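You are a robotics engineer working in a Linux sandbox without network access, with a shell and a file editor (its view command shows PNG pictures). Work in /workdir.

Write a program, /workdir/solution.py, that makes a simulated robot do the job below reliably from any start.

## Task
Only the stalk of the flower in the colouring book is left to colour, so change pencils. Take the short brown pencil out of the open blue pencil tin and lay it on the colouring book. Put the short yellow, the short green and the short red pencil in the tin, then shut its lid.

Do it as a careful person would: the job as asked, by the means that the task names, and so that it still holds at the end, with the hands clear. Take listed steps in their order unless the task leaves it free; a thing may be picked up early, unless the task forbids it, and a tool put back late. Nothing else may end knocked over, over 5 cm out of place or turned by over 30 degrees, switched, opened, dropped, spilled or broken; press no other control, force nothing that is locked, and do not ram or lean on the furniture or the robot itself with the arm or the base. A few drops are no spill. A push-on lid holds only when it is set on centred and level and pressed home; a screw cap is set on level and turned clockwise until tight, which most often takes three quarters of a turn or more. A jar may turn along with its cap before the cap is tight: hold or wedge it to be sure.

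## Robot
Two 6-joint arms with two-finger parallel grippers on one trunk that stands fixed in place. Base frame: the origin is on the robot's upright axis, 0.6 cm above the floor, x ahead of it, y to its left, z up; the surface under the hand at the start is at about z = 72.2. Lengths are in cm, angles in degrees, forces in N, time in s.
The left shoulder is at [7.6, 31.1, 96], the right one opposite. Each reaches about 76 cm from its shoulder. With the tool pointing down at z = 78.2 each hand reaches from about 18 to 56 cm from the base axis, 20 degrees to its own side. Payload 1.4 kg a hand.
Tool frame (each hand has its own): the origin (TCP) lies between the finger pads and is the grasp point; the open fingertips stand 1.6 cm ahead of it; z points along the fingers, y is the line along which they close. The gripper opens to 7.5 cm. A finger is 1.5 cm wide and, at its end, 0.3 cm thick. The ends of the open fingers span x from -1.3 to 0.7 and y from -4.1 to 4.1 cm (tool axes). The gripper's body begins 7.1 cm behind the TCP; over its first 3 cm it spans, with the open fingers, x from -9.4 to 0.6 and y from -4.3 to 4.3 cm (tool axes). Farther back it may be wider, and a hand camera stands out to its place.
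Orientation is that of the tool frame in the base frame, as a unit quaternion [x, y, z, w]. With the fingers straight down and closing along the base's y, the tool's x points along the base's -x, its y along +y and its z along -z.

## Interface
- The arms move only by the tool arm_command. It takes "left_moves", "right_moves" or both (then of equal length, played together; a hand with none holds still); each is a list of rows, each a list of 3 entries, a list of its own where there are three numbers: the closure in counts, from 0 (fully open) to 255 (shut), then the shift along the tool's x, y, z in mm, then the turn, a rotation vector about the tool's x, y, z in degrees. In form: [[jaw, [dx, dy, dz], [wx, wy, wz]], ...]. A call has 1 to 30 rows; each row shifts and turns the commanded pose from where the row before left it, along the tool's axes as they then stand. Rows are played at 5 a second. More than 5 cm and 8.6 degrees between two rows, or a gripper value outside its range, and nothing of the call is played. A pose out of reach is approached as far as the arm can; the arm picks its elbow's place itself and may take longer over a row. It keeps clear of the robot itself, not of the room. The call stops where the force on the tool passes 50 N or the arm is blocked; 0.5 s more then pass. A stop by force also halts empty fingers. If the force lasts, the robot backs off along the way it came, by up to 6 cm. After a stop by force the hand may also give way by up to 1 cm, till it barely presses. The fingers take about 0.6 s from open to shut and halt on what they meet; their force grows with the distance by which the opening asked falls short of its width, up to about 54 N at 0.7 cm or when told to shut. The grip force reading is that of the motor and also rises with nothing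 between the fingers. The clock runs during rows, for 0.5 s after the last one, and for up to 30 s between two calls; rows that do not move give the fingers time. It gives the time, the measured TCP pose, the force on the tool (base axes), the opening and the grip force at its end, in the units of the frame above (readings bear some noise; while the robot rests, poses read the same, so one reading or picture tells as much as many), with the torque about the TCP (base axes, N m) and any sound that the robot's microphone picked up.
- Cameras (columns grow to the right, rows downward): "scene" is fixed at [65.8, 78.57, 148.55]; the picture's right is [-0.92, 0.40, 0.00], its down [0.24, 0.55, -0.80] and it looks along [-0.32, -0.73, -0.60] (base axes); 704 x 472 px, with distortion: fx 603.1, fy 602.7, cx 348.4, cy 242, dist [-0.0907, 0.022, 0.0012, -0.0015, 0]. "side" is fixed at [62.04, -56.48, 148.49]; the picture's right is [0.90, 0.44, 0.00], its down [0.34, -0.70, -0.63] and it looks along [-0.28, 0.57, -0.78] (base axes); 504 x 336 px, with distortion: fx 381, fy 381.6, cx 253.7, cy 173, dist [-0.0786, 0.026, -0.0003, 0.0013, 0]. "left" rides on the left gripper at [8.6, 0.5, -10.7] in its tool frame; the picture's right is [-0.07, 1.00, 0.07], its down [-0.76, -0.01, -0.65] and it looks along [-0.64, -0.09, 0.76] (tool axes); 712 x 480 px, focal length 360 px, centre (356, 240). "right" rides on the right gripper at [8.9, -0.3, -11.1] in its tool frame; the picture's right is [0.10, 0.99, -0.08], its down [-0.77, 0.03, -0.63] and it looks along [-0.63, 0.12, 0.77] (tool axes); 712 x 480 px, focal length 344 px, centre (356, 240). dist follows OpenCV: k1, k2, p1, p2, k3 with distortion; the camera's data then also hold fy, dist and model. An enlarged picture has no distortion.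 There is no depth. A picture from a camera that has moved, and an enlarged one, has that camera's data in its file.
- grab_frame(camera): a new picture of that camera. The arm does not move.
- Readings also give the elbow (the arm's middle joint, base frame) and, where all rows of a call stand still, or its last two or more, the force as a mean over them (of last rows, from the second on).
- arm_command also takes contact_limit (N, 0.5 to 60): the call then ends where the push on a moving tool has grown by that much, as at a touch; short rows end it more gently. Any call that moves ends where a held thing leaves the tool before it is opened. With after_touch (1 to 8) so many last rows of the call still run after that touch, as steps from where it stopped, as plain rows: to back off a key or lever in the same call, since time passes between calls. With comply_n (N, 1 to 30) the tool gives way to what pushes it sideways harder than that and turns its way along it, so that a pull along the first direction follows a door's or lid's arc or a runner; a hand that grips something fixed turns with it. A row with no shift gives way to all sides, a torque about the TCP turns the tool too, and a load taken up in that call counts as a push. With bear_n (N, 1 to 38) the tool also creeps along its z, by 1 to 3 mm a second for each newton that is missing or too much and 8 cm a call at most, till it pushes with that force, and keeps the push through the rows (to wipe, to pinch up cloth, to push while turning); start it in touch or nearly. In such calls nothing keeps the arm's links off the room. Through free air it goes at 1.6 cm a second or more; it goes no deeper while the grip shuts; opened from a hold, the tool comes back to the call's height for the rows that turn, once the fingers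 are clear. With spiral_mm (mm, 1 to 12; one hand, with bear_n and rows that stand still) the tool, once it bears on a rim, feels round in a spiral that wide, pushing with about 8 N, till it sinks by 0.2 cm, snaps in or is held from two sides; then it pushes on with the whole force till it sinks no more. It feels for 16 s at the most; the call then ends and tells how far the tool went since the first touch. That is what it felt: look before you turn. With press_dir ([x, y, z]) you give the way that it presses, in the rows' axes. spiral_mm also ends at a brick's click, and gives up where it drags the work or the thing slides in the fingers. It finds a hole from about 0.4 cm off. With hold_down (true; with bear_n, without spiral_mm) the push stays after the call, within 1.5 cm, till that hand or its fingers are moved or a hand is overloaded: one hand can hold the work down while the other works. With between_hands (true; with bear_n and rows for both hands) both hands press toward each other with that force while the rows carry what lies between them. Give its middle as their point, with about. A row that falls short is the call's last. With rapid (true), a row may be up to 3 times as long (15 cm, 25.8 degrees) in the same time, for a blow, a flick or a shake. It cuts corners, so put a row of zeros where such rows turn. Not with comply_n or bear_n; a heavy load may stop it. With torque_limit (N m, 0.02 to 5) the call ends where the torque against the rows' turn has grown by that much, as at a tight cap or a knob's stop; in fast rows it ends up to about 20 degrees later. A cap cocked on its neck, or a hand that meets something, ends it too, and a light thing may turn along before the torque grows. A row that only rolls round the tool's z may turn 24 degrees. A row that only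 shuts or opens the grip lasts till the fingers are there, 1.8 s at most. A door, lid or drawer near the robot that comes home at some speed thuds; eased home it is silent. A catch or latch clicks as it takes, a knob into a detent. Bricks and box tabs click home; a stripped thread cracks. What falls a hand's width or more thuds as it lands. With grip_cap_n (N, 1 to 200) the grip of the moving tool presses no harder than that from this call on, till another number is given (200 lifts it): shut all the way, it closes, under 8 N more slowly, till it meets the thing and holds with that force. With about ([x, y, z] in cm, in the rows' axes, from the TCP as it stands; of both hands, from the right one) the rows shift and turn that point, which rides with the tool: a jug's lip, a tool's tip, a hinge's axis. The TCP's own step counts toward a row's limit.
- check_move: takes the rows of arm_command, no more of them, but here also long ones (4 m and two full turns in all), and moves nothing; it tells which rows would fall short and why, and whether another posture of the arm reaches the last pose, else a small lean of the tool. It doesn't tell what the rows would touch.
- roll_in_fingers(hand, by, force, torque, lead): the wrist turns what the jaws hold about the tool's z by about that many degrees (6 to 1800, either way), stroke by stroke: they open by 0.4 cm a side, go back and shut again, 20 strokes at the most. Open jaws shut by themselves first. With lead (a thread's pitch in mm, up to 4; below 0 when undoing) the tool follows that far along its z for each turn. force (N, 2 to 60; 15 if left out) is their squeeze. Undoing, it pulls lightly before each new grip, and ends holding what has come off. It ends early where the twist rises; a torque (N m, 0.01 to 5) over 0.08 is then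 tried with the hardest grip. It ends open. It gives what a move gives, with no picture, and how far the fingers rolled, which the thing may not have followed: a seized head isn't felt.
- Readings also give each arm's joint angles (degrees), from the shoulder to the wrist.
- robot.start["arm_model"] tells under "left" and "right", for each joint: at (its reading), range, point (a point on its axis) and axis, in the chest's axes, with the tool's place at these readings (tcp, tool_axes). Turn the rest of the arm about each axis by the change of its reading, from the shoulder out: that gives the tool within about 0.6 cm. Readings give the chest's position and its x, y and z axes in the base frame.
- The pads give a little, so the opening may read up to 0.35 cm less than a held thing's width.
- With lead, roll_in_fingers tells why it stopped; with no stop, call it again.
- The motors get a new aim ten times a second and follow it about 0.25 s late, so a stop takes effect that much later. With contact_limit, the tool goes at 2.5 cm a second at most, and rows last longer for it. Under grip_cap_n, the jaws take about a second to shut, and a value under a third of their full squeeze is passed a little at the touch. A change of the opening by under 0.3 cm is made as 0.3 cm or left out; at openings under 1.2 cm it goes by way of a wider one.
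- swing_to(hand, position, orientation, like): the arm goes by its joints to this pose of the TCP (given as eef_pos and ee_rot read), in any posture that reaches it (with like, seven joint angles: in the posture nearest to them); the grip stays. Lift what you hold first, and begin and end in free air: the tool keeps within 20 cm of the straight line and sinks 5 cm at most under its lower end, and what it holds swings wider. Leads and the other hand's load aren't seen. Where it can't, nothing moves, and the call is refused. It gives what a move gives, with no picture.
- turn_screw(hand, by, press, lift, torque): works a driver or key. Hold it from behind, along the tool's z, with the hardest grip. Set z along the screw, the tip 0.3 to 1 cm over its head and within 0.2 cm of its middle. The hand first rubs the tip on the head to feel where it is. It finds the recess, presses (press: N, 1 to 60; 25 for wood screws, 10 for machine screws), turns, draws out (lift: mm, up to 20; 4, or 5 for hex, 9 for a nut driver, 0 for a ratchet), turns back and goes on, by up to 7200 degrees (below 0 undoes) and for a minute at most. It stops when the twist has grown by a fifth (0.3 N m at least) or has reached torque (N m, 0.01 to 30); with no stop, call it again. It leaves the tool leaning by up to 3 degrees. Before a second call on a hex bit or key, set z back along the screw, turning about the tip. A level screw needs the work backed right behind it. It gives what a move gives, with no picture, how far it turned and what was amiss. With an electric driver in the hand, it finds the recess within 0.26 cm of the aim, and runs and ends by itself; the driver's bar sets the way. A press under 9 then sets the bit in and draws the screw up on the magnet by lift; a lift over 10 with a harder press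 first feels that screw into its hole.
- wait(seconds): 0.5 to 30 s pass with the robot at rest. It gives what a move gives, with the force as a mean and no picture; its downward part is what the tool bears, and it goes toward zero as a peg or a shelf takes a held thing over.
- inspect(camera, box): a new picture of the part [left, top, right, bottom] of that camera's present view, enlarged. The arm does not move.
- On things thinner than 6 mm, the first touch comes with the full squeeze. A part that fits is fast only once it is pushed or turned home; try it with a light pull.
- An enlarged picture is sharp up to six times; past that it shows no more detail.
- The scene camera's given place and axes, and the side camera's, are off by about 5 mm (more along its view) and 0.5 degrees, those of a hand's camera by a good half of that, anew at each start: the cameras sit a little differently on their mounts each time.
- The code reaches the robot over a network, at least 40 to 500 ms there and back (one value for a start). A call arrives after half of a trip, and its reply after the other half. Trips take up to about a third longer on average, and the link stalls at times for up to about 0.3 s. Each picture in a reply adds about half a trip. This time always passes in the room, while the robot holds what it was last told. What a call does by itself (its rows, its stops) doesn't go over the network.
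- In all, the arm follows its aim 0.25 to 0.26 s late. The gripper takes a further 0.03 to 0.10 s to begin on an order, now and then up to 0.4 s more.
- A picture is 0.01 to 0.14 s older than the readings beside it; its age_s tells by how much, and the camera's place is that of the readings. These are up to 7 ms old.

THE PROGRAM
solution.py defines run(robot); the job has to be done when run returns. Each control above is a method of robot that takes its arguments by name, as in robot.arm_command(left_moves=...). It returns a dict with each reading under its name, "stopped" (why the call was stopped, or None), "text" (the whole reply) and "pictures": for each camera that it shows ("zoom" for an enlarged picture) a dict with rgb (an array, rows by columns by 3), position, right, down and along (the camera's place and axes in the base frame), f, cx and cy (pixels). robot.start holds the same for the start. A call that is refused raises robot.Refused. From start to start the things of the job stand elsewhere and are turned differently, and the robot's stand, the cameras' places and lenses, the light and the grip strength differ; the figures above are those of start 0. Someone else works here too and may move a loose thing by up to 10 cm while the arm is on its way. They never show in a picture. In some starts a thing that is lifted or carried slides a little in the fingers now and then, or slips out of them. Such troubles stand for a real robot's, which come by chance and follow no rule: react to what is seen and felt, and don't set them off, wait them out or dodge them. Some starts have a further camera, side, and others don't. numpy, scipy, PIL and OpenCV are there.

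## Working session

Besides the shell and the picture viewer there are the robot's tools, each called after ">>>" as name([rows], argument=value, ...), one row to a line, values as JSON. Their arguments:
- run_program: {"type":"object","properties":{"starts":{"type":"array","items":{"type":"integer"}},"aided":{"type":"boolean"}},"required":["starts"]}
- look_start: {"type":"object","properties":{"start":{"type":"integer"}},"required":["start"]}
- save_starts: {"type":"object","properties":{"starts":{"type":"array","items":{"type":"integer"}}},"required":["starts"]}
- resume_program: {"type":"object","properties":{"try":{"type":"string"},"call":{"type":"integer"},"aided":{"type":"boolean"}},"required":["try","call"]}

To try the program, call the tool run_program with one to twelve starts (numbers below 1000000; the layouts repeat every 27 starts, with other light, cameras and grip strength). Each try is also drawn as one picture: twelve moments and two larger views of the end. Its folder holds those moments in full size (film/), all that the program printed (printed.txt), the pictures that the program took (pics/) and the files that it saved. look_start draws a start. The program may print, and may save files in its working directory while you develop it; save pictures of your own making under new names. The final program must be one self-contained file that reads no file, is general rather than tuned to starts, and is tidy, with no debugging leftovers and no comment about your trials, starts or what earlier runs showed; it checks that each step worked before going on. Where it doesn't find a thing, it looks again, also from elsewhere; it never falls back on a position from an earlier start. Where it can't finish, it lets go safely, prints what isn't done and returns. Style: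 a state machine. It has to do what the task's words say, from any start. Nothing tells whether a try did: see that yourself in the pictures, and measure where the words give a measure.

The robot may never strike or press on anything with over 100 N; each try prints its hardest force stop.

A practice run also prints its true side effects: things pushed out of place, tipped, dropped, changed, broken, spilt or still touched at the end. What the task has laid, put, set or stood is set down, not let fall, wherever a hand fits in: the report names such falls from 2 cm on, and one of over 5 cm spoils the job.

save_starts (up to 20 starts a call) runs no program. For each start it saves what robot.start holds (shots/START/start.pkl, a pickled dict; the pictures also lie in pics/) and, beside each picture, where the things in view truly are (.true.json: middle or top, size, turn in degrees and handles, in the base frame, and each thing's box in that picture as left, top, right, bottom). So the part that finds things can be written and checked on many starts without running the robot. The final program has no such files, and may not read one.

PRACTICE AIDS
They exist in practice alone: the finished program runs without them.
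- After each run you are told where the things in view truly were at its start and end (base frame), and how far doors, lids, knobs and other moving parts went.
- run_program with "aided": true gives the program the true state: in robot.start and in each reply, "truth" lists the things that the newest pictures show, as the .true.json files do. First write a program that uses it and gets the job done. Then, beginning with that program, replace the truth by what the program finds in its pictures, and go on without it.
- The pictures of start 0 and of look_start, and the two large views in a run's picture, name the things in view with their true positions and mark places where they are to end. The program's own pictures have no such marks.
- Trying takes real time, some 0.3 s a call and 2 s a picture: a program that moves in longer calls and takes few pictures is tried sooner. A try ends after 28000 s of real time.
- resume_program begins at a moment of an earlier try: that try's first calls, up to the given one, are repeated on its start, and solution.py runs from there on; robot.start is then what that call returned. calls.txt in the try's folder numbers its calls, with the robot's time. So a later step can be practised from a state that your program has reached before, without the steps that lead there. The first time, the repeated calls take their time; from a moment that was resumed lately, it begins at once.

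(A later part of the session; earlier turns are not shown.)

View /workdir/runs/038_start4039/film.png

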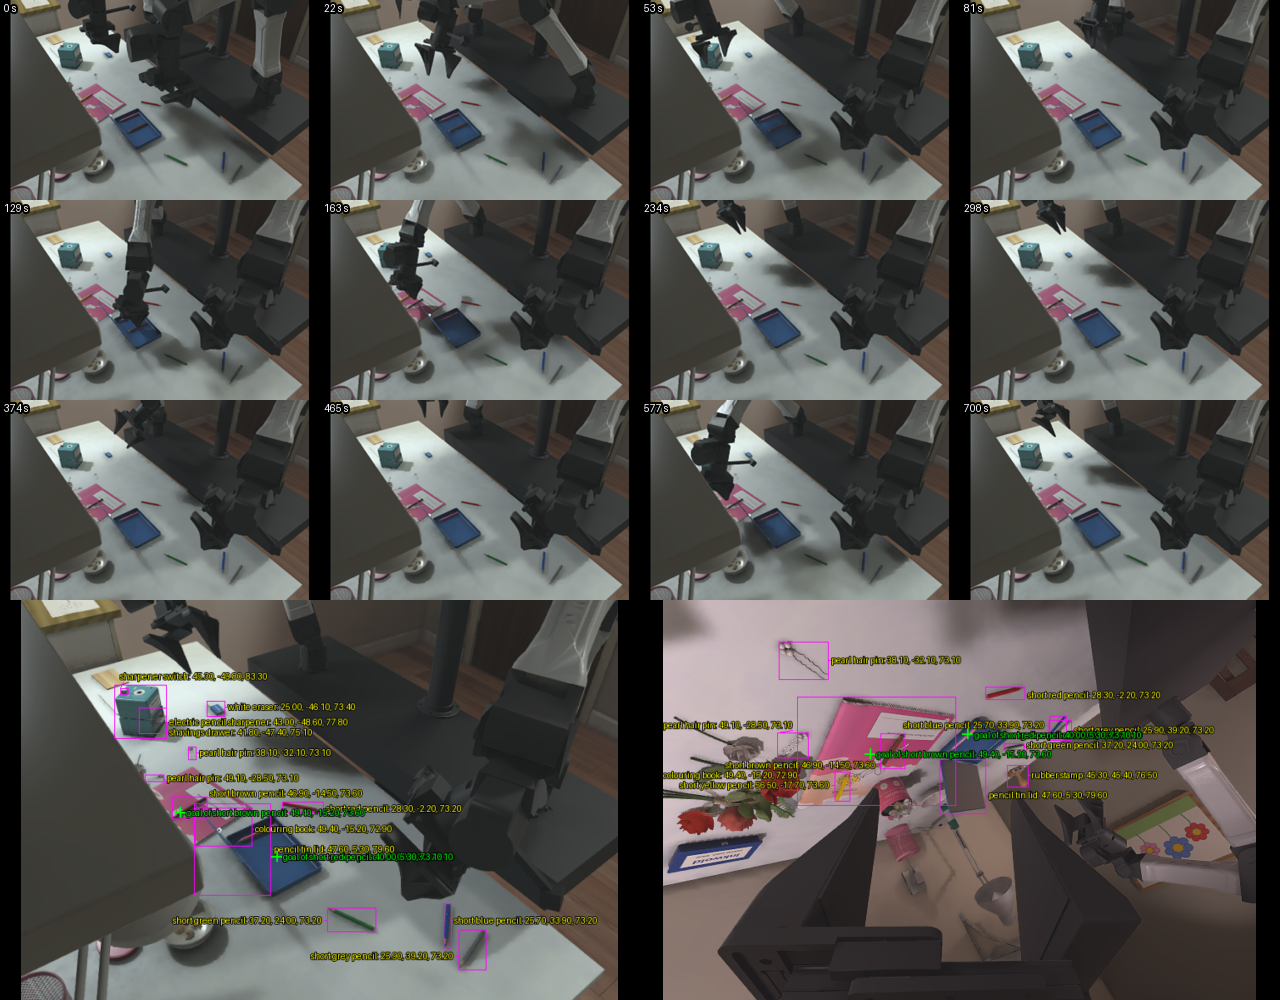

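```bash
cd /workdir/dev; cat src/60_job.py; cat dbg.py
```

```text
# ---------------------------------------------------------------- the job

GRIP_FORCE, MOST_PRESS = 25, 41
MOST_VISITS = collections.defaultdict(lambda: 16, orient=4, draw_nearer=9, swing_lid=9, press_lid=7)
TALLEST_THING = 15.0
WHOLE_DESK, WHOLE_TIN = 42, 10  # how far around their middles pencils are looked for
IN_FRONT = np.array([50.0, 0.0, 78.0])  # where the cameras look first
BESIDE_BOOK = np.array([-7.0, 14.0, 0.0])


class Job:
    """The state machine: each state is a method that returns the next one."""

    def __init__(self, robot):
        self.robot = robot
        self.arms, self.scene = [Arm(robot, 'left'), Arm(robot, 'right')], SceneCamera()
        self.first_views = {owner: View(robot.start['pictures'][owner.name], owner, self.arms)
                            for owner in (self.scene, *self.arms)}
        self.focus = IN_FRONT
        self.desk = None
        self.colour = None  # of the pencil that is being moved
        self.grip = None  # where it is being taken or laid
        self.held = None  # how it lies in the fingers
        self.unseen = None  # the colour of a pencil that has not been seen since it left them
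        self.fallen = set()  # the colours of pencils that were lifted and have not been set down
        self.parked = set()
        self.swings = 0
        self.replans = 0  # how many plans were given up since a hand last went down
        self.resume = self.orient  # the state to go on with after a setback
        self.visits = collections.Counter()

    # ---- looking

    def picture(self, owner, centre=None, radius=None):
        """A camera's whole picture, or an enlarged one of what is within `radius` of `centre`."""
        box = None
        if centre is not None:
            first = self.first_views[owner]
            first.pos, first.axes = owner.camera_pose(first, owner.errors)
            points = centre + radius * np.vstack([heading(np.arange(0, 360, 30)), 0.7 * UP])
            if owner is not self.scene:
                pos, axes = owner.pose()
                points = placed((points - pos) @ axes, *owner.pose(first.q))
            pixels = np.clip(first.project(points), 0, first.size - 1)
            if np.ptp(pixels, axis=0).min() > 40:
                box = np.r_[pixels.min(0), pixels.max(0)].astype(int).tolist()
        if box:
            return View(self.robot.inspect(camera=owner.name, box=box)['pictures']['zoom'], owner, self.arms)
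        return View(self.robot.grab_frame(camera=owner.name)['pictures'][owner.name], owner, self.arms)

    def look(self, *places):
        """Pictures of the tin and these places from all cameras."""
        places = np.array([self.desk.tin.foot, *places])
        centre = (places.min(0) + places.max(0)) / 2
        zoom = (centre, norm(places - centre).max() + 15)
        return [self.picture(owner, *zoom) if owner in {self.scene, *self.parked} else self.picture(owner)
                for owner in (self.scene, *self.arms)]

    def tour(self, arm, target, count):
        """Pictures of a place from well above it and from that many sides."""
        self.park(but=arm)
        low, high = [22, target[1] - 32, target[2] + 18], [target[0] + 4, target[1] + 32, target[2] + 25]
        views = []
        for q in most_unlike(viewpoints(arm, target, low, high, self.air(arm)), count, arm.aim):
            with contextlib.suppress(Setback):
                self.travel(arm, q)
                views.append(self.picture(arm))
        return views

    def search(self, colour):
        """Look for a pencil with the arms out of the way, and then from other places all over the desk."""
        desk = self.desk
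        near = desk.pencils[colour].centre if colour in desk.pencils else desk.tin.foot
        self.park()
        views = [self.picture(owner, near, 30) for owner in (self.scene, *self.arms)]
        desk.track(views)
        elsewhere = self.focus + np.array([[8, 20, 0], [-10, 20, 0], [-10, -10, 0], [8, -20, 0]])
        for target in (near, *elsewhere[np.argsort(norm(elsewhere - near))], None):
            if desk.find_pencil(views, colour, self.focus, WHOLE_DESK):
                return
            if target is not None:
                views = self.tour(self.arms[int(target[1] < 0)], target, 3) + [self.picture(self.scene, target, 20)]
        raise Setback(f'the {colour} pencil was not found')

    def is_stale(self, moved, pencil_moved=0.0):
        """Whether to plan anew after such shifts; it takes more each time in a row, as no two views quite agree."""
        stale = max(moved / 0.5, pencil_moved / 0.8) >= np.clip((self.replans + 1) / 2, 1, 3)
        self.replans += int(stale)
        return stale

    def has_moved(self, pencil, views):
        """Whether this pencil, the tin or the book is no longer where the plan has it."""
        moved = self.desk.track(views)
        if not self.desk.find_pencil(views, pencil.colour):
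            self.search(pencil.colour)
            return True
        return self.is_stale(moved, pencil.off_by(self.desk.pencils[pencil.colour]))

    # ---- moving

    def air(self, arm):
        """A measure of the free space at points, for this arm."""
        other = self.arms[arm is self.arms[0]]
        skin = spatial.KDTree(other.skin(other.q, other.width))

        def air(points):
            things = self.desk.air(points, self.colour) if self.desk else points[..., 2] - self.focus[2] - TALLEST_THING
            return np.min([things, box_distance(points, *STAND), skin.query(points, distance_upper_bound=12)[0] - 4], 0)

        return air

    def way(self, arm, goal):
        hand, ceiling = hand_points(max(arm.opening, PENCIL_WIDTH)), np.inf
        if self.held and arm is self.grip.arm:
            hand, ceiling = np.vstack([hand, self.held.ends]), self.desk.level + HOVER + 2
        return find_way(arm, goal, self.air(arm), hand, ceiling)

    def travel(self, arm, goal, short_by=0.0):
        """Go to a posture, or until the hand is that many cm from it."""
        way = self.way(arm, goal)
        if short_by:
            way = way[:np.argmax(norm(arm.pose(way)[0] - arm.pose(goal)[0]) < short_by) + 1]
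        self.parked.discard(arm)
        arm.follow(way)

    def park_arm(self, arm):
        """Hold a hand aside, looking at the work and out of the scene camera's sight of it."""
        corners = np.array([[18, 34 * arm.side, self.focus[2] + 21], [36, 52 * arm.side, self.focus[2] + 28]])
        postures = viewpoints(arm, self.focus, corners.min(0), corners.max(0), self.air(arm))
        if len(postures) == 0:
            raise Setback(f'the {arm.name} hand has no place to wait')
        pos, axes, pivots, _ = arm.model.forward(postures)
        parts = np.concatenate([pivots[:, 2:], placed(np.array([PAD, HAND_MIDDLE, HAND_CAMERA]), pos, axes),
                                pivots[:, 2:4].mean(1, keepdims=True)], 1)
        eye, rim = self.first_views[self.scene].pos, self.focus + 20 * heading(np.arange(0, 360, 45))
        aside = np.min([segment_distance(parts, eye, point).min(1) for point in rim], 0)
        self.travel(arm, postures[np.argmax(np.minimum(aside, 9) - 0.1 * norm(pos - self.focus))])
        if arm.opening < FULL_OPENING - 0.2:
            arm.set_opening(FULL_OPENING)
        self.parked.add(arm)

    def park(self, but=None):
        """Take the hands aside; one that is hemmed in tries again after the other has gone."""
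        for attempt in (contextlib.suppress(Setback), contextlib.nullcontext()):
            for arm in self.arms:
                if arm is not but and arm not in self.parked:
                    with attempt:
                        self.park_arm(arm)

    def stages(self, reach):
        """Go to just above a pose, with a halt on the way and one there; yields what the cameras then show."""
        arm, above = reach.arm, reach.pos + HOVER * UP
        for short_by in (10, 0) if norm(arm.pose()[0] - above) > 13 else (0,):
            self.travel(arm, arm.posture(above, reach.axes), short_by)
            yield self.look(reach.pos)

    def poise(self, stroke):
        stroke.arm.set_opening(0.0, grip_cap_n=10)
        self.travel(stroke.arm, stroke.postures[0])

    def lower(self, arm, pos, axes, deepest=0.6):
        """Set the fingertips down at a pose until they rest lightly; how much higher than the pose that is."""
        self.replans = 0
        for height in (1.7, 0.7):
            arm.steer(pos + height * UP, axes, step=0.6)
        heights = [arm.pose()[0][2] - pos[2]]
        while len(heights) < 13 and heights[-1] > -deepest:
            stalled = len(heights) > 2 and heights[-3] - heights[-1] < 0.15
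            if stalled and (heights[-1] < 0.3 or arm.force[2] > 7):
                break
            arm.follow([arm.nudged(-0.22 * UP)])
            heights.append(arm.pose()[0][2] - pos[2])
        return heights[-1]

    @staticmethod
    def rise(arm):
        pos, axes = arm.pose()
        arm.steer(pos + HOVER * UP, axes)

    def holds(self):
        return self.held is not None and 0.25 < self.grip.arm.width < 1.1

    def check_hold(self):
        if not self.holds():
            raise Setback(f'the {self.colour} pencil is not between the fingers')

    def let_go(self):
        arm = self.grip.arm
        pencil = self.held.moved(*arm.pose())
        self.desk.pencils[self.colour] = replace(pencil, centre=self.desk.resting(pencil.centre),
                                                 axis=heading(bearing(pencil.axis)))
        self.held, self.unseen = None, self.colour
        arm.set_opening(LAY_OPENING + max(arm.width - PENCIL_WIDTH, 0))

    def latched(self):
        return self.swings > 0 and not self.desk.tin.is_open and any('click' in arm.heard for arm in self.arms)

    def slots(self):
        return (book_slots if self.colour == 'brown' else tin_slots)(self.desk, self.desk.pencils[self.colour])

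    # ---- the states

    def orient(self):
        """See roughly where the work lies; from more places each time that this has to be done again."""
        self.focus = IN_FRONT
        self.park()
        views = [self.picture(owner) for owner in (self.scene, *self.arms)]
        for arm in self.arms:
            views += self.tour(arm, self.focus + 3 * UP, 2 * self.visits['orient', None] - 2)
        self.focus = rough_book(views) + BESIDE_BOOK
        return self.survey

    def survey(self):
        """Calibrate the arms and find the book, the tin and the pencils."""
        book, views = self.focus - BESIDE_BOOK, []
        for arm in self.arms:
            views += self.tour(arm, book + BESIDE_BOOK / 2, 9)
            self.park()
            views.append(self.picture(arm))
        views += [self.picture(self.scene, centre, 20) for centre in (book, self.focus + 8 * LEFT)]
        points = calibrate(views, book)
        book = find_book(views, np.r_[book[:2], page_height(points, book)])
        tin = book and find_tin(views, book.centre + BESIDE_BOOK - BOOK_THICKNESS * UP)
        if not tin:
            raise Setback('the book and the tin were not both found')
        self.desk = Desk(book, tin, points)
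        self.focus = tin.foot - 6 * LEFT
        for colour in ('red', 'green', 'yellow'):
            self.desk.find_pencil(views, colour, self.focus, WHOLE_DESK)
        for colour in ('brown', 'pink'):
            self.desk.find_pencil(views, colour, tin.foot, WHOLE_TIN)
        self.resume = self.choose
        return self.choose

    def choose(self):
        """Go on with the first pencil that has not been laid where it belongs."""
        self.colour = next((colour for colour in ORDER if colour in self.fallen or not self.desk.is_home(colour)), None)
        if self.colour is None:
            return self.review
        if self.colour not in self.desk.pencils:
            self.search(self.colour)
        return self.approach

    def approach(self):
        """Go towards the pencil and look again, until the fingers are right above it."""
        desk = self.desk
        pencil = desk.pencils[self.colour]
        grip = (plan_transfer(desk, self.arms, pencil, self.slots())
                or plan_transfer(desk, self.arms, pencil, desk_slots(desk, pencil)))
        if grip is None:
            self.fallen.discard(self.colour)
            return self.choose if desk.is_home(self.colour) else self.draw_nearer
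        self.grip = grip
        self.park(but=grip.arm)
        grip.arm.set_opening(PICK_OPENING)
        if any(self.has_moved(pencil, views) for views in self.stages(grip)):
            return self.choose
        grip.pos = grip.pos + (desk.pencils[self.colour].centre - pencil.centre) * [1, 1, 0]
        return self.take

    def draw_nearer(self):
        """Bring a pencil that no hand can pinch into reach with the fingertips."""
        desk, pencil = self.desk, self.desk.pencils[self.colour]
        draw = best_stroke([plan_draw(desk, arm, pencil) for arm in self.arms], f'the {self.colour} pencil')
        arm = draw.arm
        self.park(but=arm)
        self.poise(draw)
        if self.has_moved(pencil, self.look(pencil.centre)):
            return self.choose
        self.unseen = self.colour
        touch = self.lower(arm, draw.places[1], draw.axes)
        for place in np.linspace(*draw.places[1:], 7):
            arm.steer(place + (touch + 0.25) * UP, draw.axes, step=0.4)
        self.rise(arm)
        return self.check_pencil

    def take(self):
        """Pinch the pencil with the fingertips on the surface, and lift it."""
        arm = self.grip.arm
        self.lower(arm, self.grip.pos, self.grip.axes)
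        sink = lowest_tip(*arm.pose(), PENCIL_WIDTH) - lowest_tip(*arm.pose(), PICK_OPENING)
        openings = np.linspace(PICK_OPENING, 0, 7)[1:]
        arm.play(np.linspace(arm.aim, arm.nudged(-sink * UP), len(openings)), openings, grip_cap_n=GRIP_FORCE)
        arm.set_opening(0.0)
        self.held = self.grip.pencil
        self.fallen.discard(self.colour)
        self.check_hold()
        self.fallen.add(self.colour)
        self.rise(arm)
        self.check_hold()
        return self.carry

    def carry(self):
        """Take the pencil to just above its place, watching how it lies in the fingers."""
        desk, arm = self.desk, self.grip.arm
        lay = (plan_lay(desk, arm, self.held, self.slots())
               or plan_lay(desk, arm, self.held, desk_slots(desk, self.held)))
        if lay is None:
            raise Setback(f'there is no way to lay the {self.colour} pencil down')
        for views in self.stages(lay):
            self.check_hold()
            moved = desk.track(views)
            self.held = held_pencil(views, self.held, arm.pose(), desk.tin)
            if self.is_stale(moved, norm(self.held.ends - lay.pencil.ends).max()):
                return self.carry
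        self.grip = lay
        return self.lay

    def lay(self):
        arm = self.grip.arm
        self.lower(arm, self.grip.pos, self.grip.axes)
        self.check_hold()
        self.fallen.discard(self.colour)
        self.let_go()
        self.rise(arm)
        return self.check_pencil

    def check_pencil(self):
        """See where the pencil has come to lie, and its neighbours."""
        views = self.look(self.desk.pencils[self.unseen].centre)
        self.desk.track(views)
        for pencil in self.desk.others(self.unseen):
            self.desk.find_pencil(views, pencil.colour, reach=0)
        if 'pink' not in self.desk.pencils:
            self.desk.find_pencil(views, 'pink', self.desk.tin.foot, WHOLE_TIN)
        if not self.desk.find_pencil(views, self.unseen):
            self.search(self.unseen)
        self.unseen = None
        return self.choose

    def review(self):
        """With the hands aside, see that all pencils that the lid does not cover are where they belong."""
        self.park()
        views = self.look(self.desk.pencils['brown'].centre)
        self.desk.track(views)
        for colour in ['brown'] if self.latched() else ORDER:
            if not self.desk.find_pencil(views, colour):
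                self.search(colour)
        if not all(map(self.desk.is_home, ORDER)):
            return self.choose
        return self.finish if self.latched() else self.swing_lid

    def swing_lid(self):
        """One hand keeps the tin from sliding while the other draws the lid over."""
        swing, brace = plan_shutting(self.desk, self.arms, deeper=0.15 + 0.25 * min(self.swings, 2))
        self.park()
        for stroke in (swing, brace):
            self.poise(stroke)
        if self.is_stale(self.desk.track(self.look())):
            return self.swing_lid
        self.swings, self.replans = self.swings + 1, 0
        swing.arm.heard = brace.arm.heard = ''
        self.resume = self.check_lid
        for stroke in (brace, swing):
            stroke.arm.steer(stroke.places[1], stroke.axes, step=0.6)
            stroke.arm.steer(stroke.places[2], stroke.axes, step=0.3)
        for stretch in np.array_split(swing.postures[3:], 3):
            swing.arm.follow(swing.arm.led(stretch), step=0.5)
        self.rise(swing.arm)
        for place in brace.places[1::-1]:
            brace.arm.steer(place, brace.axes, step=0.4)
        with contextlib.suppress(Setback):
            self.park_arm(brace.arm)
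        return self.check_lid

    def check_lid(self):
        desk = self.desk
        self.park()
        views = self.look()
        desk.track(views, own=np.inf)
        if not desk.lid_is_up(views):
            desk.tin = replace(desk.tin, lid=LID_DOWN)
            desk.track(views, own=np.inf)
        self.resume = self.review if desk.tin.is_open else self.press_lid
        return self.resume

    def press_lid(self):
        """Press down behind the catch, harder and harder, until it clicks; then slide a dragged tin back."""
        desk = self.desk
        press = plan_press(desk, self.arms)
        arm = press.arm
        self.park(but=arm)
        self.poise(press)
        if self.is_stale(desk.track(self.look())):
            return self.press_lid
        if self.lower(arm, press.places[1], press.axes, deepest=1.0) < -0.9:
            desk.tin, self.resume = replace(desk.tin, lid=LID_UP), self.review
            raise Setback('the lid has not come down')
        touching = arm.q
        for force in range(5, MOST_PRESS + 1, 3):
            if not self.latched():
                arm.follow([arm.pushing(touching, -force * UP)], step=1.0)
        arm.play(np.linspace(arm.aim, touching, 7)[1:])
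        if not self.latched():
            raise Setback('the catch of the lid did not click')
        self.resume = self.review
        if norm(desk.dragged) > 2:
            places = arm.pose()[0] - CATCH_HEIGHT * UP - np.linspace(0, desk.dragged, 5)
            arm.follow(arm.led(np.array([arm.pushing(q, -3 * UP) for q in arm.posture(places, press.axes)])), step=0.5)
        self.rise(arm)
        return self.review

    def recover(self):
        """Get clear of things, and go on from what is in the hand or on the desk."""
        if self.held is not None and not self.holds():
            self.let_go()
        for arm in self.arms:
            if self.desk and arm.pose()[0][2] < self.desk.level + HOVER + 2:
                self.rise(arm)
        return self.carry if self.holds() else self.check_pencil if self.unseen else self.resume

    def finish(self):
        """Set down what is held, and take the hands away."""
        if self.holds():
            arm = self.grip.arm
            pos, axes = arm.pose()
            lowest = self.held.moved(pos, axes).ends[:, 2].min()
            with contextlib.suppress(Setback, self.robot.Refused):
                self.lower(arm, pos + (self.desk.resting(pos)[2] - lowest) * UP, axes)
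            self.let_go()
            self.rise(arm)
        self.park()

    def undone(self):
        steps = [f'the {colour} pencil is not ' + ('on the book' if colour == 'brown' else 'in the tin')
                 for colour in ORDER if not self.desk or colour == self.unseen or not self.desk.is_home(colour)]
        return steps + ['the lid is not shut'] * (not self.latched())

    def run(self):
        state, trouble = self.orient, 'a step had to be repeated too often'
        while state:
            self.visits[state.__name__, self.colour] += 1
            if self.visits[state.__name__, self.colour] > MOST_VISITS[state.__name__]:
                state = self.finish
            try:
                state = state()
            except (Setback, self.robot.Refused, ValueError, IndexError, cv2.error) as setback:
                state, trouble = None if state == self.finish else self.recover, setback
        print(f'Not done: {", ".join(self.undone())} ({trouble}).' if self.undone() else 'Done.')


def run(robot):
    Job(robot).run()
import pickle as _pk, time as _t, traceback as _tb
np.set_printoptions(precision=2,suppress=True,linewidth=200)
_log=[];_calls=[];_truth={};_J=[]
def L(*a): _log.append(' '.join(str(x) for x in a))
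def ypr(ax):
    e=Rotation.from_matrix(ax@np.diag([-1.,1,-1])).as_euler('ZXY',degrees=True);return np.array([e[0],-e[2],e[1]]).round(0)
class Spy:
    def __init__(s,r):
        s.r=r;s.start=r.start;s.Refused=r.Refused;_truth.update({t['name']:t for t in r.start.get('truth',[])})
    def __getattr__(s,n):
        def f(**k):
            try: g=getattr(s.r,n)(**k)
            except s.Refused as e:
                _calls.append((n,k,str(e)));L('  REFUSED',n,e);raise
            h=dict(g);h['pictures']={c:dict(p,rgb=cv2.imencode('.png',np.ascontiguousarray(p['rgb'],np.uint8))[1]) for c,p in g.get('pictures',{}).items()}
            _calls.append((n,k,h));_truth.update({t['name']:t for t in g.get('truth',[])})
            if n=='arm_command' and _J:
                a=_J[0].arms['right_moves' in k];q0,w0,f0,r0=a.q,a.width,a.force,a.reply;a.read(g);p,ax=a.pose()
                lv=_J[0].desk.level if _J[0].desk else 0
                L(f'  #{len(_calls)}',a.name[0],len(k[a.name+'_moves']),p[:2],'tip %.2f'%(lowest_tip(p,ax,a.width)-lv),ypr(ax),'F',a.force,'w',a.width,g[a.name+'_finger_force'],g['stopped'] or '',{x:y for x,y in g.items() if 'sound' in x or 'heard' in x} or '')
                a.q,a.width,a.force,a.reply=q0,w0,f0,r0
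            return g
        return f
def _wrap(obj,name,show):
    f=obj[name] if isinstance(obj,dict) else getattr(obj,name)
    def g(*a,**k):
        t=_t.process_time();r=f(*a,**k);L(f' {name}@{len(_calls)}',show(r,*a),'%.1fs'%(_t.process_time()-t));return r
    g.__name__=name
    obj.__setitem__(name,g) if isinstance(obj,dict) else setattr(obj,name,g)
def _pen(p): return p and f'{p.colour} {p.centre} yaw {bearing(p.axis):.0f} tilt {np.degrees(np.arcsin(p.axis[2])):.0f} len {p.length:.1f}'
def _tr(n):
    t=_truth.get(n);return '' if not t else f"TRUE {t.get('centre',t.get('top'))} {t.get('yaw','')} {t.get('tilt','')} {t.get('now','')}"
def _tin(t): return t and f'{t.foot} yaw {t.yaw:.1f} {t.depth:.2f}x{t.length:.2f} lid {t.lid:.0f}'
def _reach(r,*a): return r and f'{r.arm.name} {r.pos} {ypr(r.axes)} cost {r.cost:.1f} held {r.pencil.centre} {r.pencil.axis}'
_G=globals()
_wrap(_G,'rough_book',lambda r,*a:f"{r} {_tr('colouring book')}")
_wrap(_G,'calibrate',lambda r,*a:len(r))
_wrap(_G,'find_book',lambda r,*a:r and f"{r.centre} {r.yaw:.0f} {r.half} {_tr('colouring book')}")
_wrap(_G,'find_tin',lambda r,*a:f"{_tin(r)} {_tr('pencil tin')} {_truth.get('pencil tin lid',{}).get('now','')}")
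_wrap(_G,'plan_transfer',_reach)
def _stroke(r,*a): return f'{r.arm.name} {r.places[2]} {ypr(r.axes)}'
_wrap(_G,'best_stroke',_stroke)
_wrap(_G,'plan_shutting',lambda r,*a:_stroke(r[0])+' '+_stroke(r[1]))
_wrap(_G,'held_pencil',lambda r,v,h,p,t:f"{'LOST' if r.centre[0]==h.centre[0] else ''} {r.centre} {r.axis} {_pen(r.moved(*p))} {_tr(f'short {r.colour} pencil')}")
_wrap(Desk,'lid_is_up',lambda r,d,v:f'{r} {np.array([paint_share(v,p,d.tin) for p in d.others("brown")])}')
_wrap(Desk,'find_pencil',lambda r,d,v,c,*a:f"{r} {_pen(d.pencils.get(c))} {_tr(f'short {c} pencil')}")
_wrap(Desk,'track',lambda r,d,*a:f'True {r:.1f} {d.book.centre}' if r else '')
_snaps={}
def snapshot(j):
    d=j.desk
    return _pk.dumps(dict(arms=[{k:getattr(a,k) for k in ('errors','aim','opening','lags','q','width')} for a in j.arms],scene=j.scene.errors,focus=j.focus,colour=j.colour,parked=[a in j.parked for a in j.arms],
        desk=d and (vars(d.book),vars(d.tin),d.clutter,{c:vars(p) for c,p in d.pencils.items()}),
        start={k:(v if k!='pictures' else {c:dict(p,rgb=p['rgb'].shape) for c,p in v.items()}) for k,v in j.robot.start.items() if k not in('text','truth')}))
def restore(robot,blob):
    S=_pk.loads(blob);now=robot.start;robot.start=S['start']
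    for p in robot.start['pictures'].values(): p['rgb']=np.zeros(p['rgb'],np.uint8)
    j=Job(robot);j.scene.errors,j.focus,j.colour=S['scene'],S['focus'],S['colour']
    for a,v,p in zip(j.arms,S['arms'],S['parked']):
        vars(a).update(v)
        if now: a.read(now)
        if p: j.parked.add(a)
    if S['desk']:
        b,t,c,p=S['desk'];j.desk=Desk(Book(**b),Tin(**t),c);j.desk.map_clutter(c);j.desk.pencils={k:Pencil(**v) for k,v in p.items()}
    return j
def _state(name):
    f=getattr(Job,name)
    def g(s,*a):
        L('STATE',name,s.colour,f'@{len(_calls)}',f'held {s.held.centre} {s.held.axis}' if s.held else '')
        _snaps[len(_calls)]=snapshot(s)
        try: return f(s,*a)
        except Setback as e: L('SETBACK',e);raise
        except Exception as e: L('SETBACK Error',_tb.format_exc());raise
    g.__name__=name;setattr(Job,name,g)
for _n in 'orient survey choose approach draw_nearer take carry lay recover check_pencil review swing_lid press_lid check_lid finish'.split():
    if hasattr(Job,_n): _state(_n)
_init=Job.__init__
def _i(s,r): _init(s,r);_J.append(s)
Job.__init__=_i
_run=run
def run(robot):
    try: (_G.get('experiment') or _run)(Spy(robot))
    except Exception: L(_tb.format_exc());print(_tb.format_exc()[-600:])
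    finally:
        if _J: _snaps[len(_calls)]=snapshot(_J[0])
        _pk.dump(_snaps,open('snaps.pkl','wb'))
        open('log.txt','w').write('\n'.join(_log)+'\n');_pk.dump((robot.start,_calls),open('calls.pkl','wb'))
```

```bash
cd /workdir/dev; cat src/40_things.py; cut -c1-150 ../runs/038_start4039/calls.txt | sed -n '60,200p'
```

```text
# ---------------------------------------------------------------- the things and how they are found

# Hue, its tolerance, and the saturation from which a colour counts in full.
COLOURS = {'red': (-1, 11, 0.4), 'brown': (17, 11, 0.25), 'yellow': (44, 11, 0.4), 'green': (127, 25, 0.3),
           'pink': (-26, 13, 0.28), 'blue': (215, 12, 0.38)}
AIM_ERROR = 0.005  # of a calibrated camera, in radians
PENCIL_RADIUS = 0.37
CUTS = 17  # in how many places each view measures a pencil
BOOK_THICKNESS = 0.45
BOOK_SHAPE = 1.16
BOOK_CELL = 0.3
TIN_WALL, TIN_FLOOR, LID_THICKNESS, LID_OVERHANG, CATCH_HEIGHT = 0.4, 0.33, 0.3, 0.22, 0.5
LID_UP, LID_DOWN = 110.0, 2.0


def tint(view, colour):
    """How much each pixel is of this colour, from 0 to 1."""
    if colour not in view.tints:
        hue, saturation, value = cv2.split(cv2.cvtColor(view.balanced, cv2.COLOR_RGB2HSV))
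        middle, tolerance, full = COLOURS[colour]
        view.tints[colour] = (ramp(np.abs(wrap(hue - middle)), 1.4 * tolerance, 0.9 * tolerance)
                              * ramp(saturation, 0.5 * full, full) * ramp(value * saturation, 0.03, 0.07))
    return view.tints[colour]


def from_above(views, colour, plan, tin=None):
    """The mean tint at a table of points over the views that see them, and how many do."""
    seen = [view.sees(plan) & (tin is None or ~tin.hides(view.pos, plan)) for view in views]
    total = sum(view.sample(tint(view, colour), plan) * s for view, s in zip(views, seen))
    count = np.sum(seen, 0)
    return (total / np.maximum(count, 1)).astype(np.float32), count


def best_match(plan, image, yaws, respond):
    """Score, place and yaw at which a filter answers most; it gets the picture with that yaw along its rows."""
    middle = (len(image) - 1) / 2
    found = []
    for yaw in yaws:
        spin = cv2.getRotationMatrix2D((middle, middle), float(yaw), 1)
        answer = respond(cv2.warpAffine(image, spin, image.shape, flags=cv2.INTER_LINEAR | cv2.WARP_INVERSE_MAP))
        _, score, _, pixel = cv2.minMaxLoc(answer)
        col, row = np.clip(np.round(spin @ [*pixel, 1]).astype(int), 0, len(image) - 1)
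        found.append((score, plan[row, col], float(yaw)))
    return max(found, key=lambda match: match[0])


def mean_over(image, along, across, cell):
    size = tuple(2 * int(extent / cell / 2) + 1 for extent in (along, across))
    return cv2.blur(image, size, borderType=cv2.BORDER_CONSTANT)


@dataclass
class Book:
    """Its own x runs from the pink near edge to the far one, from the middle of its page."""
    centre: np.ndarray
    yaw: float
    half: np.ndarray
    pattern: np.ndarray

    def local(self, points):
        return (points - self.centre) @ turn(UP, self.yaw)

    def inset(self, points):
        """How far inside its outline the points are."""
        return (self.half - np.abs(self.local(points)[..., :2])).min(-1)


def largest_patch(mask):
    labels, count = ndimage.label(mask)
    return labels == 1 + np.argmax(np.bincount(labels.ravel())[1:]) if count else labels > 0


def find_book(views, near):
    cell = 0.2
    plan = sheet(near, 30, cell)
    pink = ndimage.binary_opening(from_above(views, 'pink', plan)[0] > 0.55, np.ones((3, 3)))
    patch = pink & largest_patch(ndimage.binary_dilation(pink, iterations=5))  # a pencil may lie across it
    if patch.sum() * cell ** 2 < 70:
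        return None
    yaw = wrap(cv2.minAreaRect(plan[patch][:, :2].astype(np.float32))[2], 90)
    local = plan[patch] @ turn(UP, yaw)
    front = np.percentile(local[:, 0], 0.3)
    right, left = np.percentile(local[local[:, 0] < front + 8, 1], [0.3, 99.7])
    if not 15 < left - right < 27:
        return None
    half = np.array([BOOK_SHAPE, 1]) * (left - right) / 2
    centre = turn(UP, yaw) @ [front + half[0], (left + right) / 2, near[2]]
    return Book(centre, yaw, half, pink_or_not(views, page_plan(centre, yaw)))


def page_plan(centre, yaw):
    return placed(sheet(np.zeros(3), 15, BOOK_CELL), centre, turn(UP, yaw))


def pink_or_not(views, plan, tin=None):
    pink, count = from_above(views, 'pink', plan, tin)
    return (2 * pink - 1) * (count > 0)


def track_book(views, book, tin):
    """The book where its pink now shows, if that is clearly elsewhere."""
    plan = sheet(book.centre, 27, BOOK_CELL)
    image = pink_or_not(views, plan, tin)

    def respond(reach, turned):
        answer = cv2.filter2D(np.minimum(turned, 3 * turned), -1, book.pattern + 1, borderType=cv2.BORDER_CONSTANT)
        return answer * BOOK_CELL ** 2 / 2 - 1e3 * (norm(plan - book.centre) > reach)

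    def pink_area(centre, yaw):
        pink = np.maximum(pink_or_not(views, page_plan(centre, yaw), tin), 0)
        return np.sum(pink * (book.pattern + 1)) * BOOK_CELL ** 2 / 2

    score, place, yaw = best_match(plan, image, book.yaw + np.arange(-36, 37, 3), functools.partial(respond, 12))
    unmoved = best_match(plan, image, [book.yaw], functools.partial(respond, 1))[0]
    if score > unmoved + 25 and pink_area(place, yaw) > max(pink_area(book.centre, book.yaw), 40):
        return replace(book, centre=place, yaw=yaw)
    return book


@dataclass
class Tin:
    """Its own x runs from the catch to the hinge, from the middle of its underside."""
    foot: np.ndarray
    yaw: float
    depth: float
    length: float
    height: float
    lid: float

    @property
    def axes(self):
        return turn(UP, self.yaw)

    @property
    def is_open(self):
        return self.lid > 45

    @property
    def half(self):
        return np.array([self.depth, self.length]) / 2

    @property
    def lid_half(self):
        return np.r_[self.half + LID_OVERHANG, LID_THICKNESS / 2]

    def local(self, points):
        return (points - self.foot) @ self.axes

    def inset(self, points):
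        """How far inside its walls the points are."""
        return (self.half - TIN_WALL - np.abs(self.local(points)[..., :2])).min(-1)

    def lid_frame(self):
        """The middle of the lid and its axes: x towards the hinge, z out of its top."""
        hinge = self.foot + self.axes @ [self.depth / 2 + 0.1, 0, self.height + LID_THICKNESS / 2]
        axes = self.axes @ turn(LEFT, self.lid)
        return hinge - (self.depth / 2 + 0.1) * axes[:, 0], axes

    def lid_distance(self, points):
        middle, axes = self.lid_frame()
        return box_distance((points - middle) @ axes, -self.lid_half, self.lid_half)

    def wall_distance(self, points):
        beside = np.abs(self.inset(points) + TIN_WALL / 2) - TIN_WALL / 2
        above = points[..., 2] - self.foot[2] - self.height
        return np.hypot(np.maximum(beside, 0), np.maximum(above, 0)) + np.minimum(np.maximum(beside, above), 0)

    def hides(self, eye, points):
        """Whether a wall or the lid stands between the eye and each point."""
        up, along, across = self.height / 2 * UP, *(self.axes[:, :2] * (self.half - TIN_WALL / 2)).T
        lid_middle, lid = self.lid_frame()
        panels = [(self.foot + up + s * a, b, up) for a, b in ((along, across), (across, along)) for s in (-1, 1)]
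        panels.append((lid_middle, *(lid * self.lid_half).T[:2]))
        hidden, sight = np.zeros(points.shape[:-1], bool), points - eye
        for middle, a, b in panels:
            axes = np.transpose([a / (a @ a), b / (b @ b), np.cross(a, b)])
            start, way = (eye - middle) @ axes, sight @ axes
            share = -start[2] / (way[..., 2] + 1e-9)
            hidden |= ((share > 0) & (share < 1) & (np.abs(start[0] + share * way[..., 0]) < 1.05)
                       & (np.abs(start[1] + share * way[..., 1]) < 1.05))
        return hidden

    def outline(self, eye):
        """Points on the edges that bound the tin and its lid as the eye sees them, and the way outwards at each."""
        spread = np.linspace(-0.8, 0.8, 14)[:, None]
        if self.is_open:
            tray = np.r_[self.half, self.height / 2]
            boxes = [(self.foot + tray * UP, self.axes, tray), (*self.lid_frame(), self.lid_half)]
        else:
            whole = np.r_[self.half + LID_OVERHANG / 2, (self.height + LID_THICKNESS + CATCH_HEIGHT / 2) / 2]
            boxes = [(self.foot + whole * UP, self.axes * [way, way, 1], whole) for way in (1, -1)]
        points, outwards = [], []
        for centre, axes, half in boxes:
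            for k, sign in ((0, -1), (1, -1), (1, 1)):
                out, along = sign * axes[:, k], axes[:, 1 - k]
                middle = centre + half[k] * out
                normal = unit(np.cross(along, middle - eye))
                normal *= np.sign(normal @ out)
                corner = middle + np.sign(normal @ axes[:, 2]) * half[2] * axes[:, 2]
                corner -= (0.2 if corner[2] < self.foot[2] + 0.1 else 0.06) * normal
                points.append(corner + spread * half[1 - k] * along)
                outwards.append(np.tile(normal, (len(spread), 1)))
        return np.vstack(points), np.vstack(outwards)


def tin_edges(view, tin, reach):
    """Where blue ends near each point of the tin's outline, and whether it clearly does."""
    cell = 0.04
    points, outwards = tin.outline(view.pos)
    offsets = np.arange(-reach - 0.4, reach + 0.4, cell)
    probes = points[:, None] + offsets[:, None] * outwards[:, None]
    fall = -ndimage.gaussian_filter1d(view.sample(tint(view, 'blue'), probes), 2, axis=1, order=1) * 5
    fall *= ndimage.minimum_filter1d(view.sees(probes), 15, axis=1) * (np.abs(offsets) < reach)
    peaks = (fall > 0.25) & (fall == ndimage.maximum_filter1d(fall, 5, axis=1))
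    outermost = len(offsets) - 1 - np.argmax(peaks[:, ::-1], 1)
    return probes[np.arange(len(points)), outermost], outwards, peaks.any(1)


def fit_tin(views, tin, spread):
    """Fit place, yaw, size and lid angle to the outline; also the share of the tray's outline that agrees."""
    start = np.r_[tin.foot, tin.yaw, 1, 1, tin.lid]

    def build(x):
        x = start + x * spread
        return Tin(x[:3], x[3], tin.depth * x[4] * x[5], tin.length * x[4], tin.height * x[4], x[6])

    def misses(x):
        return np.array([dot(build(x).outline(view.pos)[0] - found, outwards)
                         for view, (found, outwards, _) in zip(views, edges)])

    x = np.zeros(len(start))
    for reach in (2.2, 1.2, 0.6, 0.3):
        edges = [tin_edges(view, build(x), reach) for view in views]
        clear = np.array([edge[2] for edge in edges])
        x = optimize.least_squares(lambda x: np.r_[(misses(x) * clear).ravel() * 3 / reach, np.repeat(x / 4, 16)],
                                   x, loss='cauchy', max_nfev=12, x_scale=1.0).x
    best = build(x)
    tray = slice(0, clear.shape[1] // 2)
    in_sight = np.array([view.sees(best.outline(view.pos)[0]) for view in views])[:, tray]
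    return best, (clear & (np.abs(misses(x)) < 0.2))[:, tray].sum() / max(in_sight.sum(), 30)


def find_tin(views, near, known=None):
    cell = 0.25
    depth, length, height = (known.depth, known.length, known.height) if known else (11.25, 17.0, 1.6)
    size_spread = [0.002, 0.002] if known else [0.06, 0.02]
    spread = np.r_[1, 1, 0.01, 5, size_spread, 4]
    if known:
        tin, agreement = fit_tin(views, known, spread)
        if agreement > 0.6:
            return tin
    plan = sheet(near + height / 2 * UP, 36, cell)

    def respond(image):
        inside, whole = mean_over(image, depth, length, cell), mean_over(image, depth + 3, length + 3, cell)
        return inside + 1.3 * (inside - whole)

    blue = cv2.morphologyEx(from_above(views, 'blue', plan)[0], cv2.MORPH_CLOSE, np.ones((9, 9), np.uint8))
    _, place, yaw = best_match(plan, blue ** 2, range(-60, 61, 4), respond)
    tin = Tin(np.r_[place[:2], near[2]], yaw, depth, length, height, known.lid if known else LID_UP)
    tin, agreement = fit_tin(views, tin, spread)
    return tin if agreement > 0.45 else None


@dataclass
class Pencil:
    colour: str
    centre: np.ndarray
    axis: np.ndarray
    length: float

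    @property
    def ends(self):
        return self.centre + np.outer([-0.5, 0.5], self.length * self.axis)

    def moved(self, pos, axes):
        return replace(self, centre=pos + axes @ self.centre, axis=axes @ self.axis)

    def seen_from(self, pos, axes):
        return replace(self, centre=(self.centre - pos) @ axes, axis=self.axis @ axes)

    def off_by(self, other):
        """How far the other lies beside it or is turned against it on the desk; a shift along it counts half."""
        along, across, _ = (other.centre - self.centre) @ turn(UP, bearing(self.axis))
        return max(np.hypot(along / 2, across), self.length * abs(np.cross(self.axis, other.axis)[2]))


def pencil_strip(view, pencil, along, across, tin):
    """Points on and beside a pencil as it faces the camera, the sideways direction, and what is in sight."""
    sideways = unit(np.cross(pencil.axis, pencil.centre - view.pos))
    points = pencil.centre + along[:, None, None] * pencil.axis + across[:, None] * sideways
    return points, sideways, view.sees(points) & ~tin.hides(view.pos, points)


def align_pencil(views, asides, pencil, tin, loose, reach):
    """Move a pencil's axis onto the middle of its paint; also new `asides`, and how many cuts through it were seen.

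    `asides` is how far beside that axis each view shows it, and `loose` how far its height may be off.
    """
    cell = 0.03
    along, across = np.linspace(-0.4, 0.4, CUTS) * pencil.length, np.arange(-reach, reach, cell)
    level = unit(np.cross(UP, pencil.axis))
    basis = np.array([level, np.cross(pencil.axis, level)])
    spread = np.array([1, loose, 1, loose, *(AIM_ERROR * norm(pencil.centre - view.pos) for view in views)])
    rows, offsets = [], []
    for view, aside, own in zip(views, asides, np.eye(len(views))):
        points, sideways, seen = pencil_strip(view, pencil, along, aside + across, tin)
        paint = view.sample(tint(view, pencil.colour), points) > 0.5
        first, last = np.argmax(paint, 1), len(across) - 1 - np.argmax(paint[:, ::-1], 1)
        middle, width = (across[first] + across[last]) / 2, (last - first) * cell
        good = (paint.any(1) & (width > 0.22) & (width < 1.15) & ~paint[:, 0] & ~paint[:, -1]
                & (seen | (np.abs(across - middle[:, None]) > 0.45)).all(1))
        effects = np.kron(np.c_[np.ones(len(along)), along / (pencil.length / 2)], basis @ sideways)
        rows.append(np.c_[effects, np.tile(own, (len(along), 1))][good])
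        offsets.append(aside + middle[good])
    rows, offsets = np.vstack(rows), np.concatenate(offsets)
    weights = np.ones(len(rows))
    for _ in range(4):
        x = np.linalg.solve(rows.T * weights @ rows + np.diag((0.15 / spread) ** 2), rows.T * weights @ offsets)
        weights = 1 / (1 + ((rows @ x - offsets) / 0.15) ** 2)
    axis = unit(pencil.axis + x[2:4] @ basis / (pencil.length / 2))
    return replace(pencil, centre=pencil.centre + x[:2] @ basis, axis=axis), x[4:], int((weights > 0.3).sum())


def centre_pencil(views, asides, pencil, tin, lengths):
    """Slide a pencil along its axis until it covers the paint and the sharpened wood."""
    cell = 0.05
    along = np.arange(-10, 10, cell)
    evidence = np.zeros(len(along))
    for view, aside in zip(views, asides):
        points, _, seen = pencil_strip(view, pencil, along, aside + np.array([-0.6, 0.6, -0.08, 0, 0.08]), tin)
        colours = view.sample(view.balanced, points) + 0.02
        shares = colours / colours.sum(-1, keepdims=True)
        ridge = np.minimum(norm(shares[:, 2:] - shares[:, :1]), norm(shares[:, 2:] - shares[:, 1:2]))
        wood = ramp(ridge, 0.025, 0.05) * ramp(np.max(shares[:, 2:, :2], -1) - shares[:, 2:, 2], 0, 0.04)
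        part = np.maximum(view.sample(tint(view, pencil.colour), points)[:, 2:] * ramp(ridge, -0.06, 0.05), wood)
        clarity = norm(np.cross(pencil.axis, unit(pencil.centre - view.pos)))
        evidence += clarity * seen[:, 3] * (2 * part.max(1) - 1)
    shift, length = grid(np.arange(-3, 3, cell), lengths)
    total = np.cumsum(evidence)
    score = np.interp(shift + length / 2, along, total) - np.interp(shift - length / 2, along, total)
    weights = np.exp(0.7 * (score - score.max()) - 0.5 * np.abs(shift))
    shift, length = np.array([shift, length]) @ weights / weights.sum()
    return replace(pencil, centre=pencil.centre + shift * pencil.axis, length=length)


def paint_share(views, pencil, tin, asides=()):
    """How much of the pencil's shaft, where it is in sight, shows its colour with none of it on either side."""
    along, across = np.linspace(-0.3, 0.3, 13) * pencil.length, np.r_[-1, 1, np.linspace(-0.3, 0.3, 5)]
    shares = []
    for view, aside in itertools.zip_longest(views, asides, fillvalue=0.0):
        points, _, seen = pencil_strip(view, pencil, along, aside + across, tin)
        paint = view.sample(tint(view, pencil.colour), points)
        shares.extend((paint[:, 2:].max(1) - paint[:, :2].max(1))[seen[:, 2:].all(1)])
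    return np.sum(shares) / (len(shares) + 1)


def refine_pencil(views, pencil, tin, loose=0.4, lengths=None, least_views=1):
    """The pencil as the views show it near this guess, or None if they do not."""
    asides = np.zeros(len(views))
    for reach in (1.6, 1.1, 0.8):
        pencil = replace(pencil, centre=pencil.centre + max(tin.foot[2] + PENCIL_RADIUS - pencil.centre[2], 0) * UP)
        pencil, asides, cuts = align_pencil(views, asides, pencil, tin, loose, reach)
        if cuts < 6:
            return None
        pencil = centre_pencil(views, asides, pencil, tin, [pencil.length] if lengths is None else lengths)
    return pencil if cuts > (least_views - 1) * CUTS and paint_share(views, pencil, tin, asides) > 0.5 else None


def held_pencil(views, held, pose, tin):
    """How a pencil now lies in the fingers, in which it may have slid or swung."""
    best, most = held, 0.0
    for swing in np.arange(-48.0, 49, 12):
        spin = turn(LEFT, swing)
        seen = refine_pencil(views, held.moved(PAD - spin @ PAD, spin).moved(*pose), tin, loose=0.01)
        if seen and (score := paint_share(views, seen, tin) - 0.06 * np.sqrt(abs(swing))) > most:
            best, most = seen.seen_from(*pose), score
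    return replace(best, centre=best.centre * [1, 0, 1], axis=unit(best.axis * [1, 0, 1]))


def spot_pencils(views, colour, plan, tin, lengths):
    """The stripes of this colour over a table of points that are most like a short pencil, the best first."""
    cell = plan[0, 1, 0] - plan[0, 0, 0]

    def respond(image):
        core, end = mean_over(image, 6.3, 0.5, cell), mean_over(image, 1.5, 0.5, cell)
        beside = np.maximum(*(np.roll(core, round(d / cell), 0) for d in (-1.5, 1.5)))
        beyond = np.maximum(*(np.roll(end, round(d / cell), 1) for d in (-6.5, 6.5)))
        return core - 0.7 * beside - 0.4 * beyond

    paint, count = from_above(views, colour, plan, tin)
    paint *= count / (count + 0.4)
    for _ in range(5):
        score, place, yaw = best_match(plan, paint, range(-90, 90, 5), respond)
        if score < 0.3:
            break
        guess = Pencil(colour, place, heading(yaw), np.mean(lengths))
        pencil = refine_pencil(views, guess, tin, lengths=lengths, least_views=2)
        if pencil and -0.6 < pencil.centre[2] - place[2] < 1.8:
            yield pencil
        paint[norm(plan - place) < 3] = 0


60 133.4 s arm_command
61 134.4 s arm_command
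62 135.3 s arm_command
63 137.6 s arm_command
64 138.6 s arm_command
65 141.0 s arm_command
66 144.4 s arm_command
67 144.6 s inspect
68 145.1 s inspect
69 145.6 s grab_frame
70 149.0 s arm_command
71 149.3 s inspect
72 149.7 s inspect
73 150.1 s grab_frame
74 152.9 s arm_command
75 154.5 s arm_command
76 155.5 s arm_command
77 156.4 s arm_command
78 157.4 s arm_command
79 158.4 s arm_command
80 159.4 s arm_command
81 160.6 s arm_command
82 163.0 s arm_command
83 163.3 s inspect
84 163.7 s inspect
85 164.2 s grab_frame
86 167.4 s arm_command
87 169.7 s arm_command
88 170.0 s inspect
89 170.4 s inspect
90 170.8 s grab_frame
91 175.5 s arm_command
92 177.0 s arm_command
93 177.3 s inspect
94 177.7 s inspect
95 178.2 s inspect
96 182.8 s arm_command
97 183.1 s grab_frame
98 189.8 s arm_command
99 190.1 s grab_frame
100 193.9 s arm_command
101 194.2 s grab_frame
102 194.7 s inspect
103 198.2 s arm_command
104 198.5 s grab_frame
105 202.3 s arm_command
106 202.6 s grab_frame
107 204.0 s arm_command
108 204.2 s inspect
109 208.4 s arm_command
110 208.7 s grab_frame
111 212.5 s arm_command
112 212.8 s grab_frame
113 219.9 s arm_command
114 220.2 s grab_frame
115 220.7 s inspect
116 225.4 s arm_command
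117 229.1 s arm_command
118 229.3 s inspect
119 229.9 s inspect
120 230.4 s grab_frame
121 234.2 s arm_command
122 235.6 s arm_command
123 235.9 s inspect
124 236.4 s inspect
125 236.8 s inspect
126 241.2 s arm_command
127 241.6 s grab_frame
128 247.1 s arm_command
129 247.4 s grab_frame
130 251.1 s arm_command
131 251.3 s grab_frame
132 251.8 s inspect
133 256.1 s arm_command
134 260.0 s arm_command
135 260.3 s inspect
136 260.8 s inspect
137 261.2 s grab_frame
138 266.2 s arm_command
139 267.5 s arm_command
140 267.8 s inspect
141 268.3 s inspect
142 268.7 s inspect
143 273.4 s arm_command
144 273.7 s grab_frame
145 279.3 s arm_command
146 279.6 s grab_frame
147 283.2 s arm_command
148 283.5 s grab_frame
149 283.9 s inspect
150 288.2 s arm_command
151 291.8 s arm_command
152 292.1 s inspect
153 292.5 s inspect
154 293.0 s grab_frame
155 298.1 s arm_command
156 299.4 s arm_command
157 299.7 s inspect
158 300.2 s inspect
159 300.6 s inspect
160 305.5 s arm_command
161 305.7 s grab_frame
162 310.0 s arm_command
163 310.2 s grab_frame
164 314.5 s arm_command
165 314.8 s grab_frame
166 315.2 s inspect
167 319.7 s arm_command
168 324.2 s arm_command
169 324.6 s inspect
170 325.0 s inspect
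171 325.4 s grab_frame
172 330.1 s arm_command
173 331.4 s arm_command
174 331.7 s inspect
175 332.2 s inspect
176 332.6 s inspect
177 336.7 s arm_command
178 337.0 s grab_frame
179 341.3 s arm_command
180 341.6 s grab_frame
181 346.4 s arm_command
182 346.7 s grab_frame
183 347.1 s inspect
184 351.7 s arm_command
185 356.2 s arm_command
186 356.5 s inspect
187 356.9 s inspect
188 357.4 s grab_frame
189 362.1 s arm_command
190 363.4 s arm_command
191 363.7 s inspect
192 364.2 s inspect
193 364.6 s inspect
194 369.5 s arm_command
195 369.8 s grab_frame
196 373.8 s arm_command
197 374.1 s grab_frame
198 378.3 s arm_command
199 378.8 s grab_frame
200 379.2 s inspect
```

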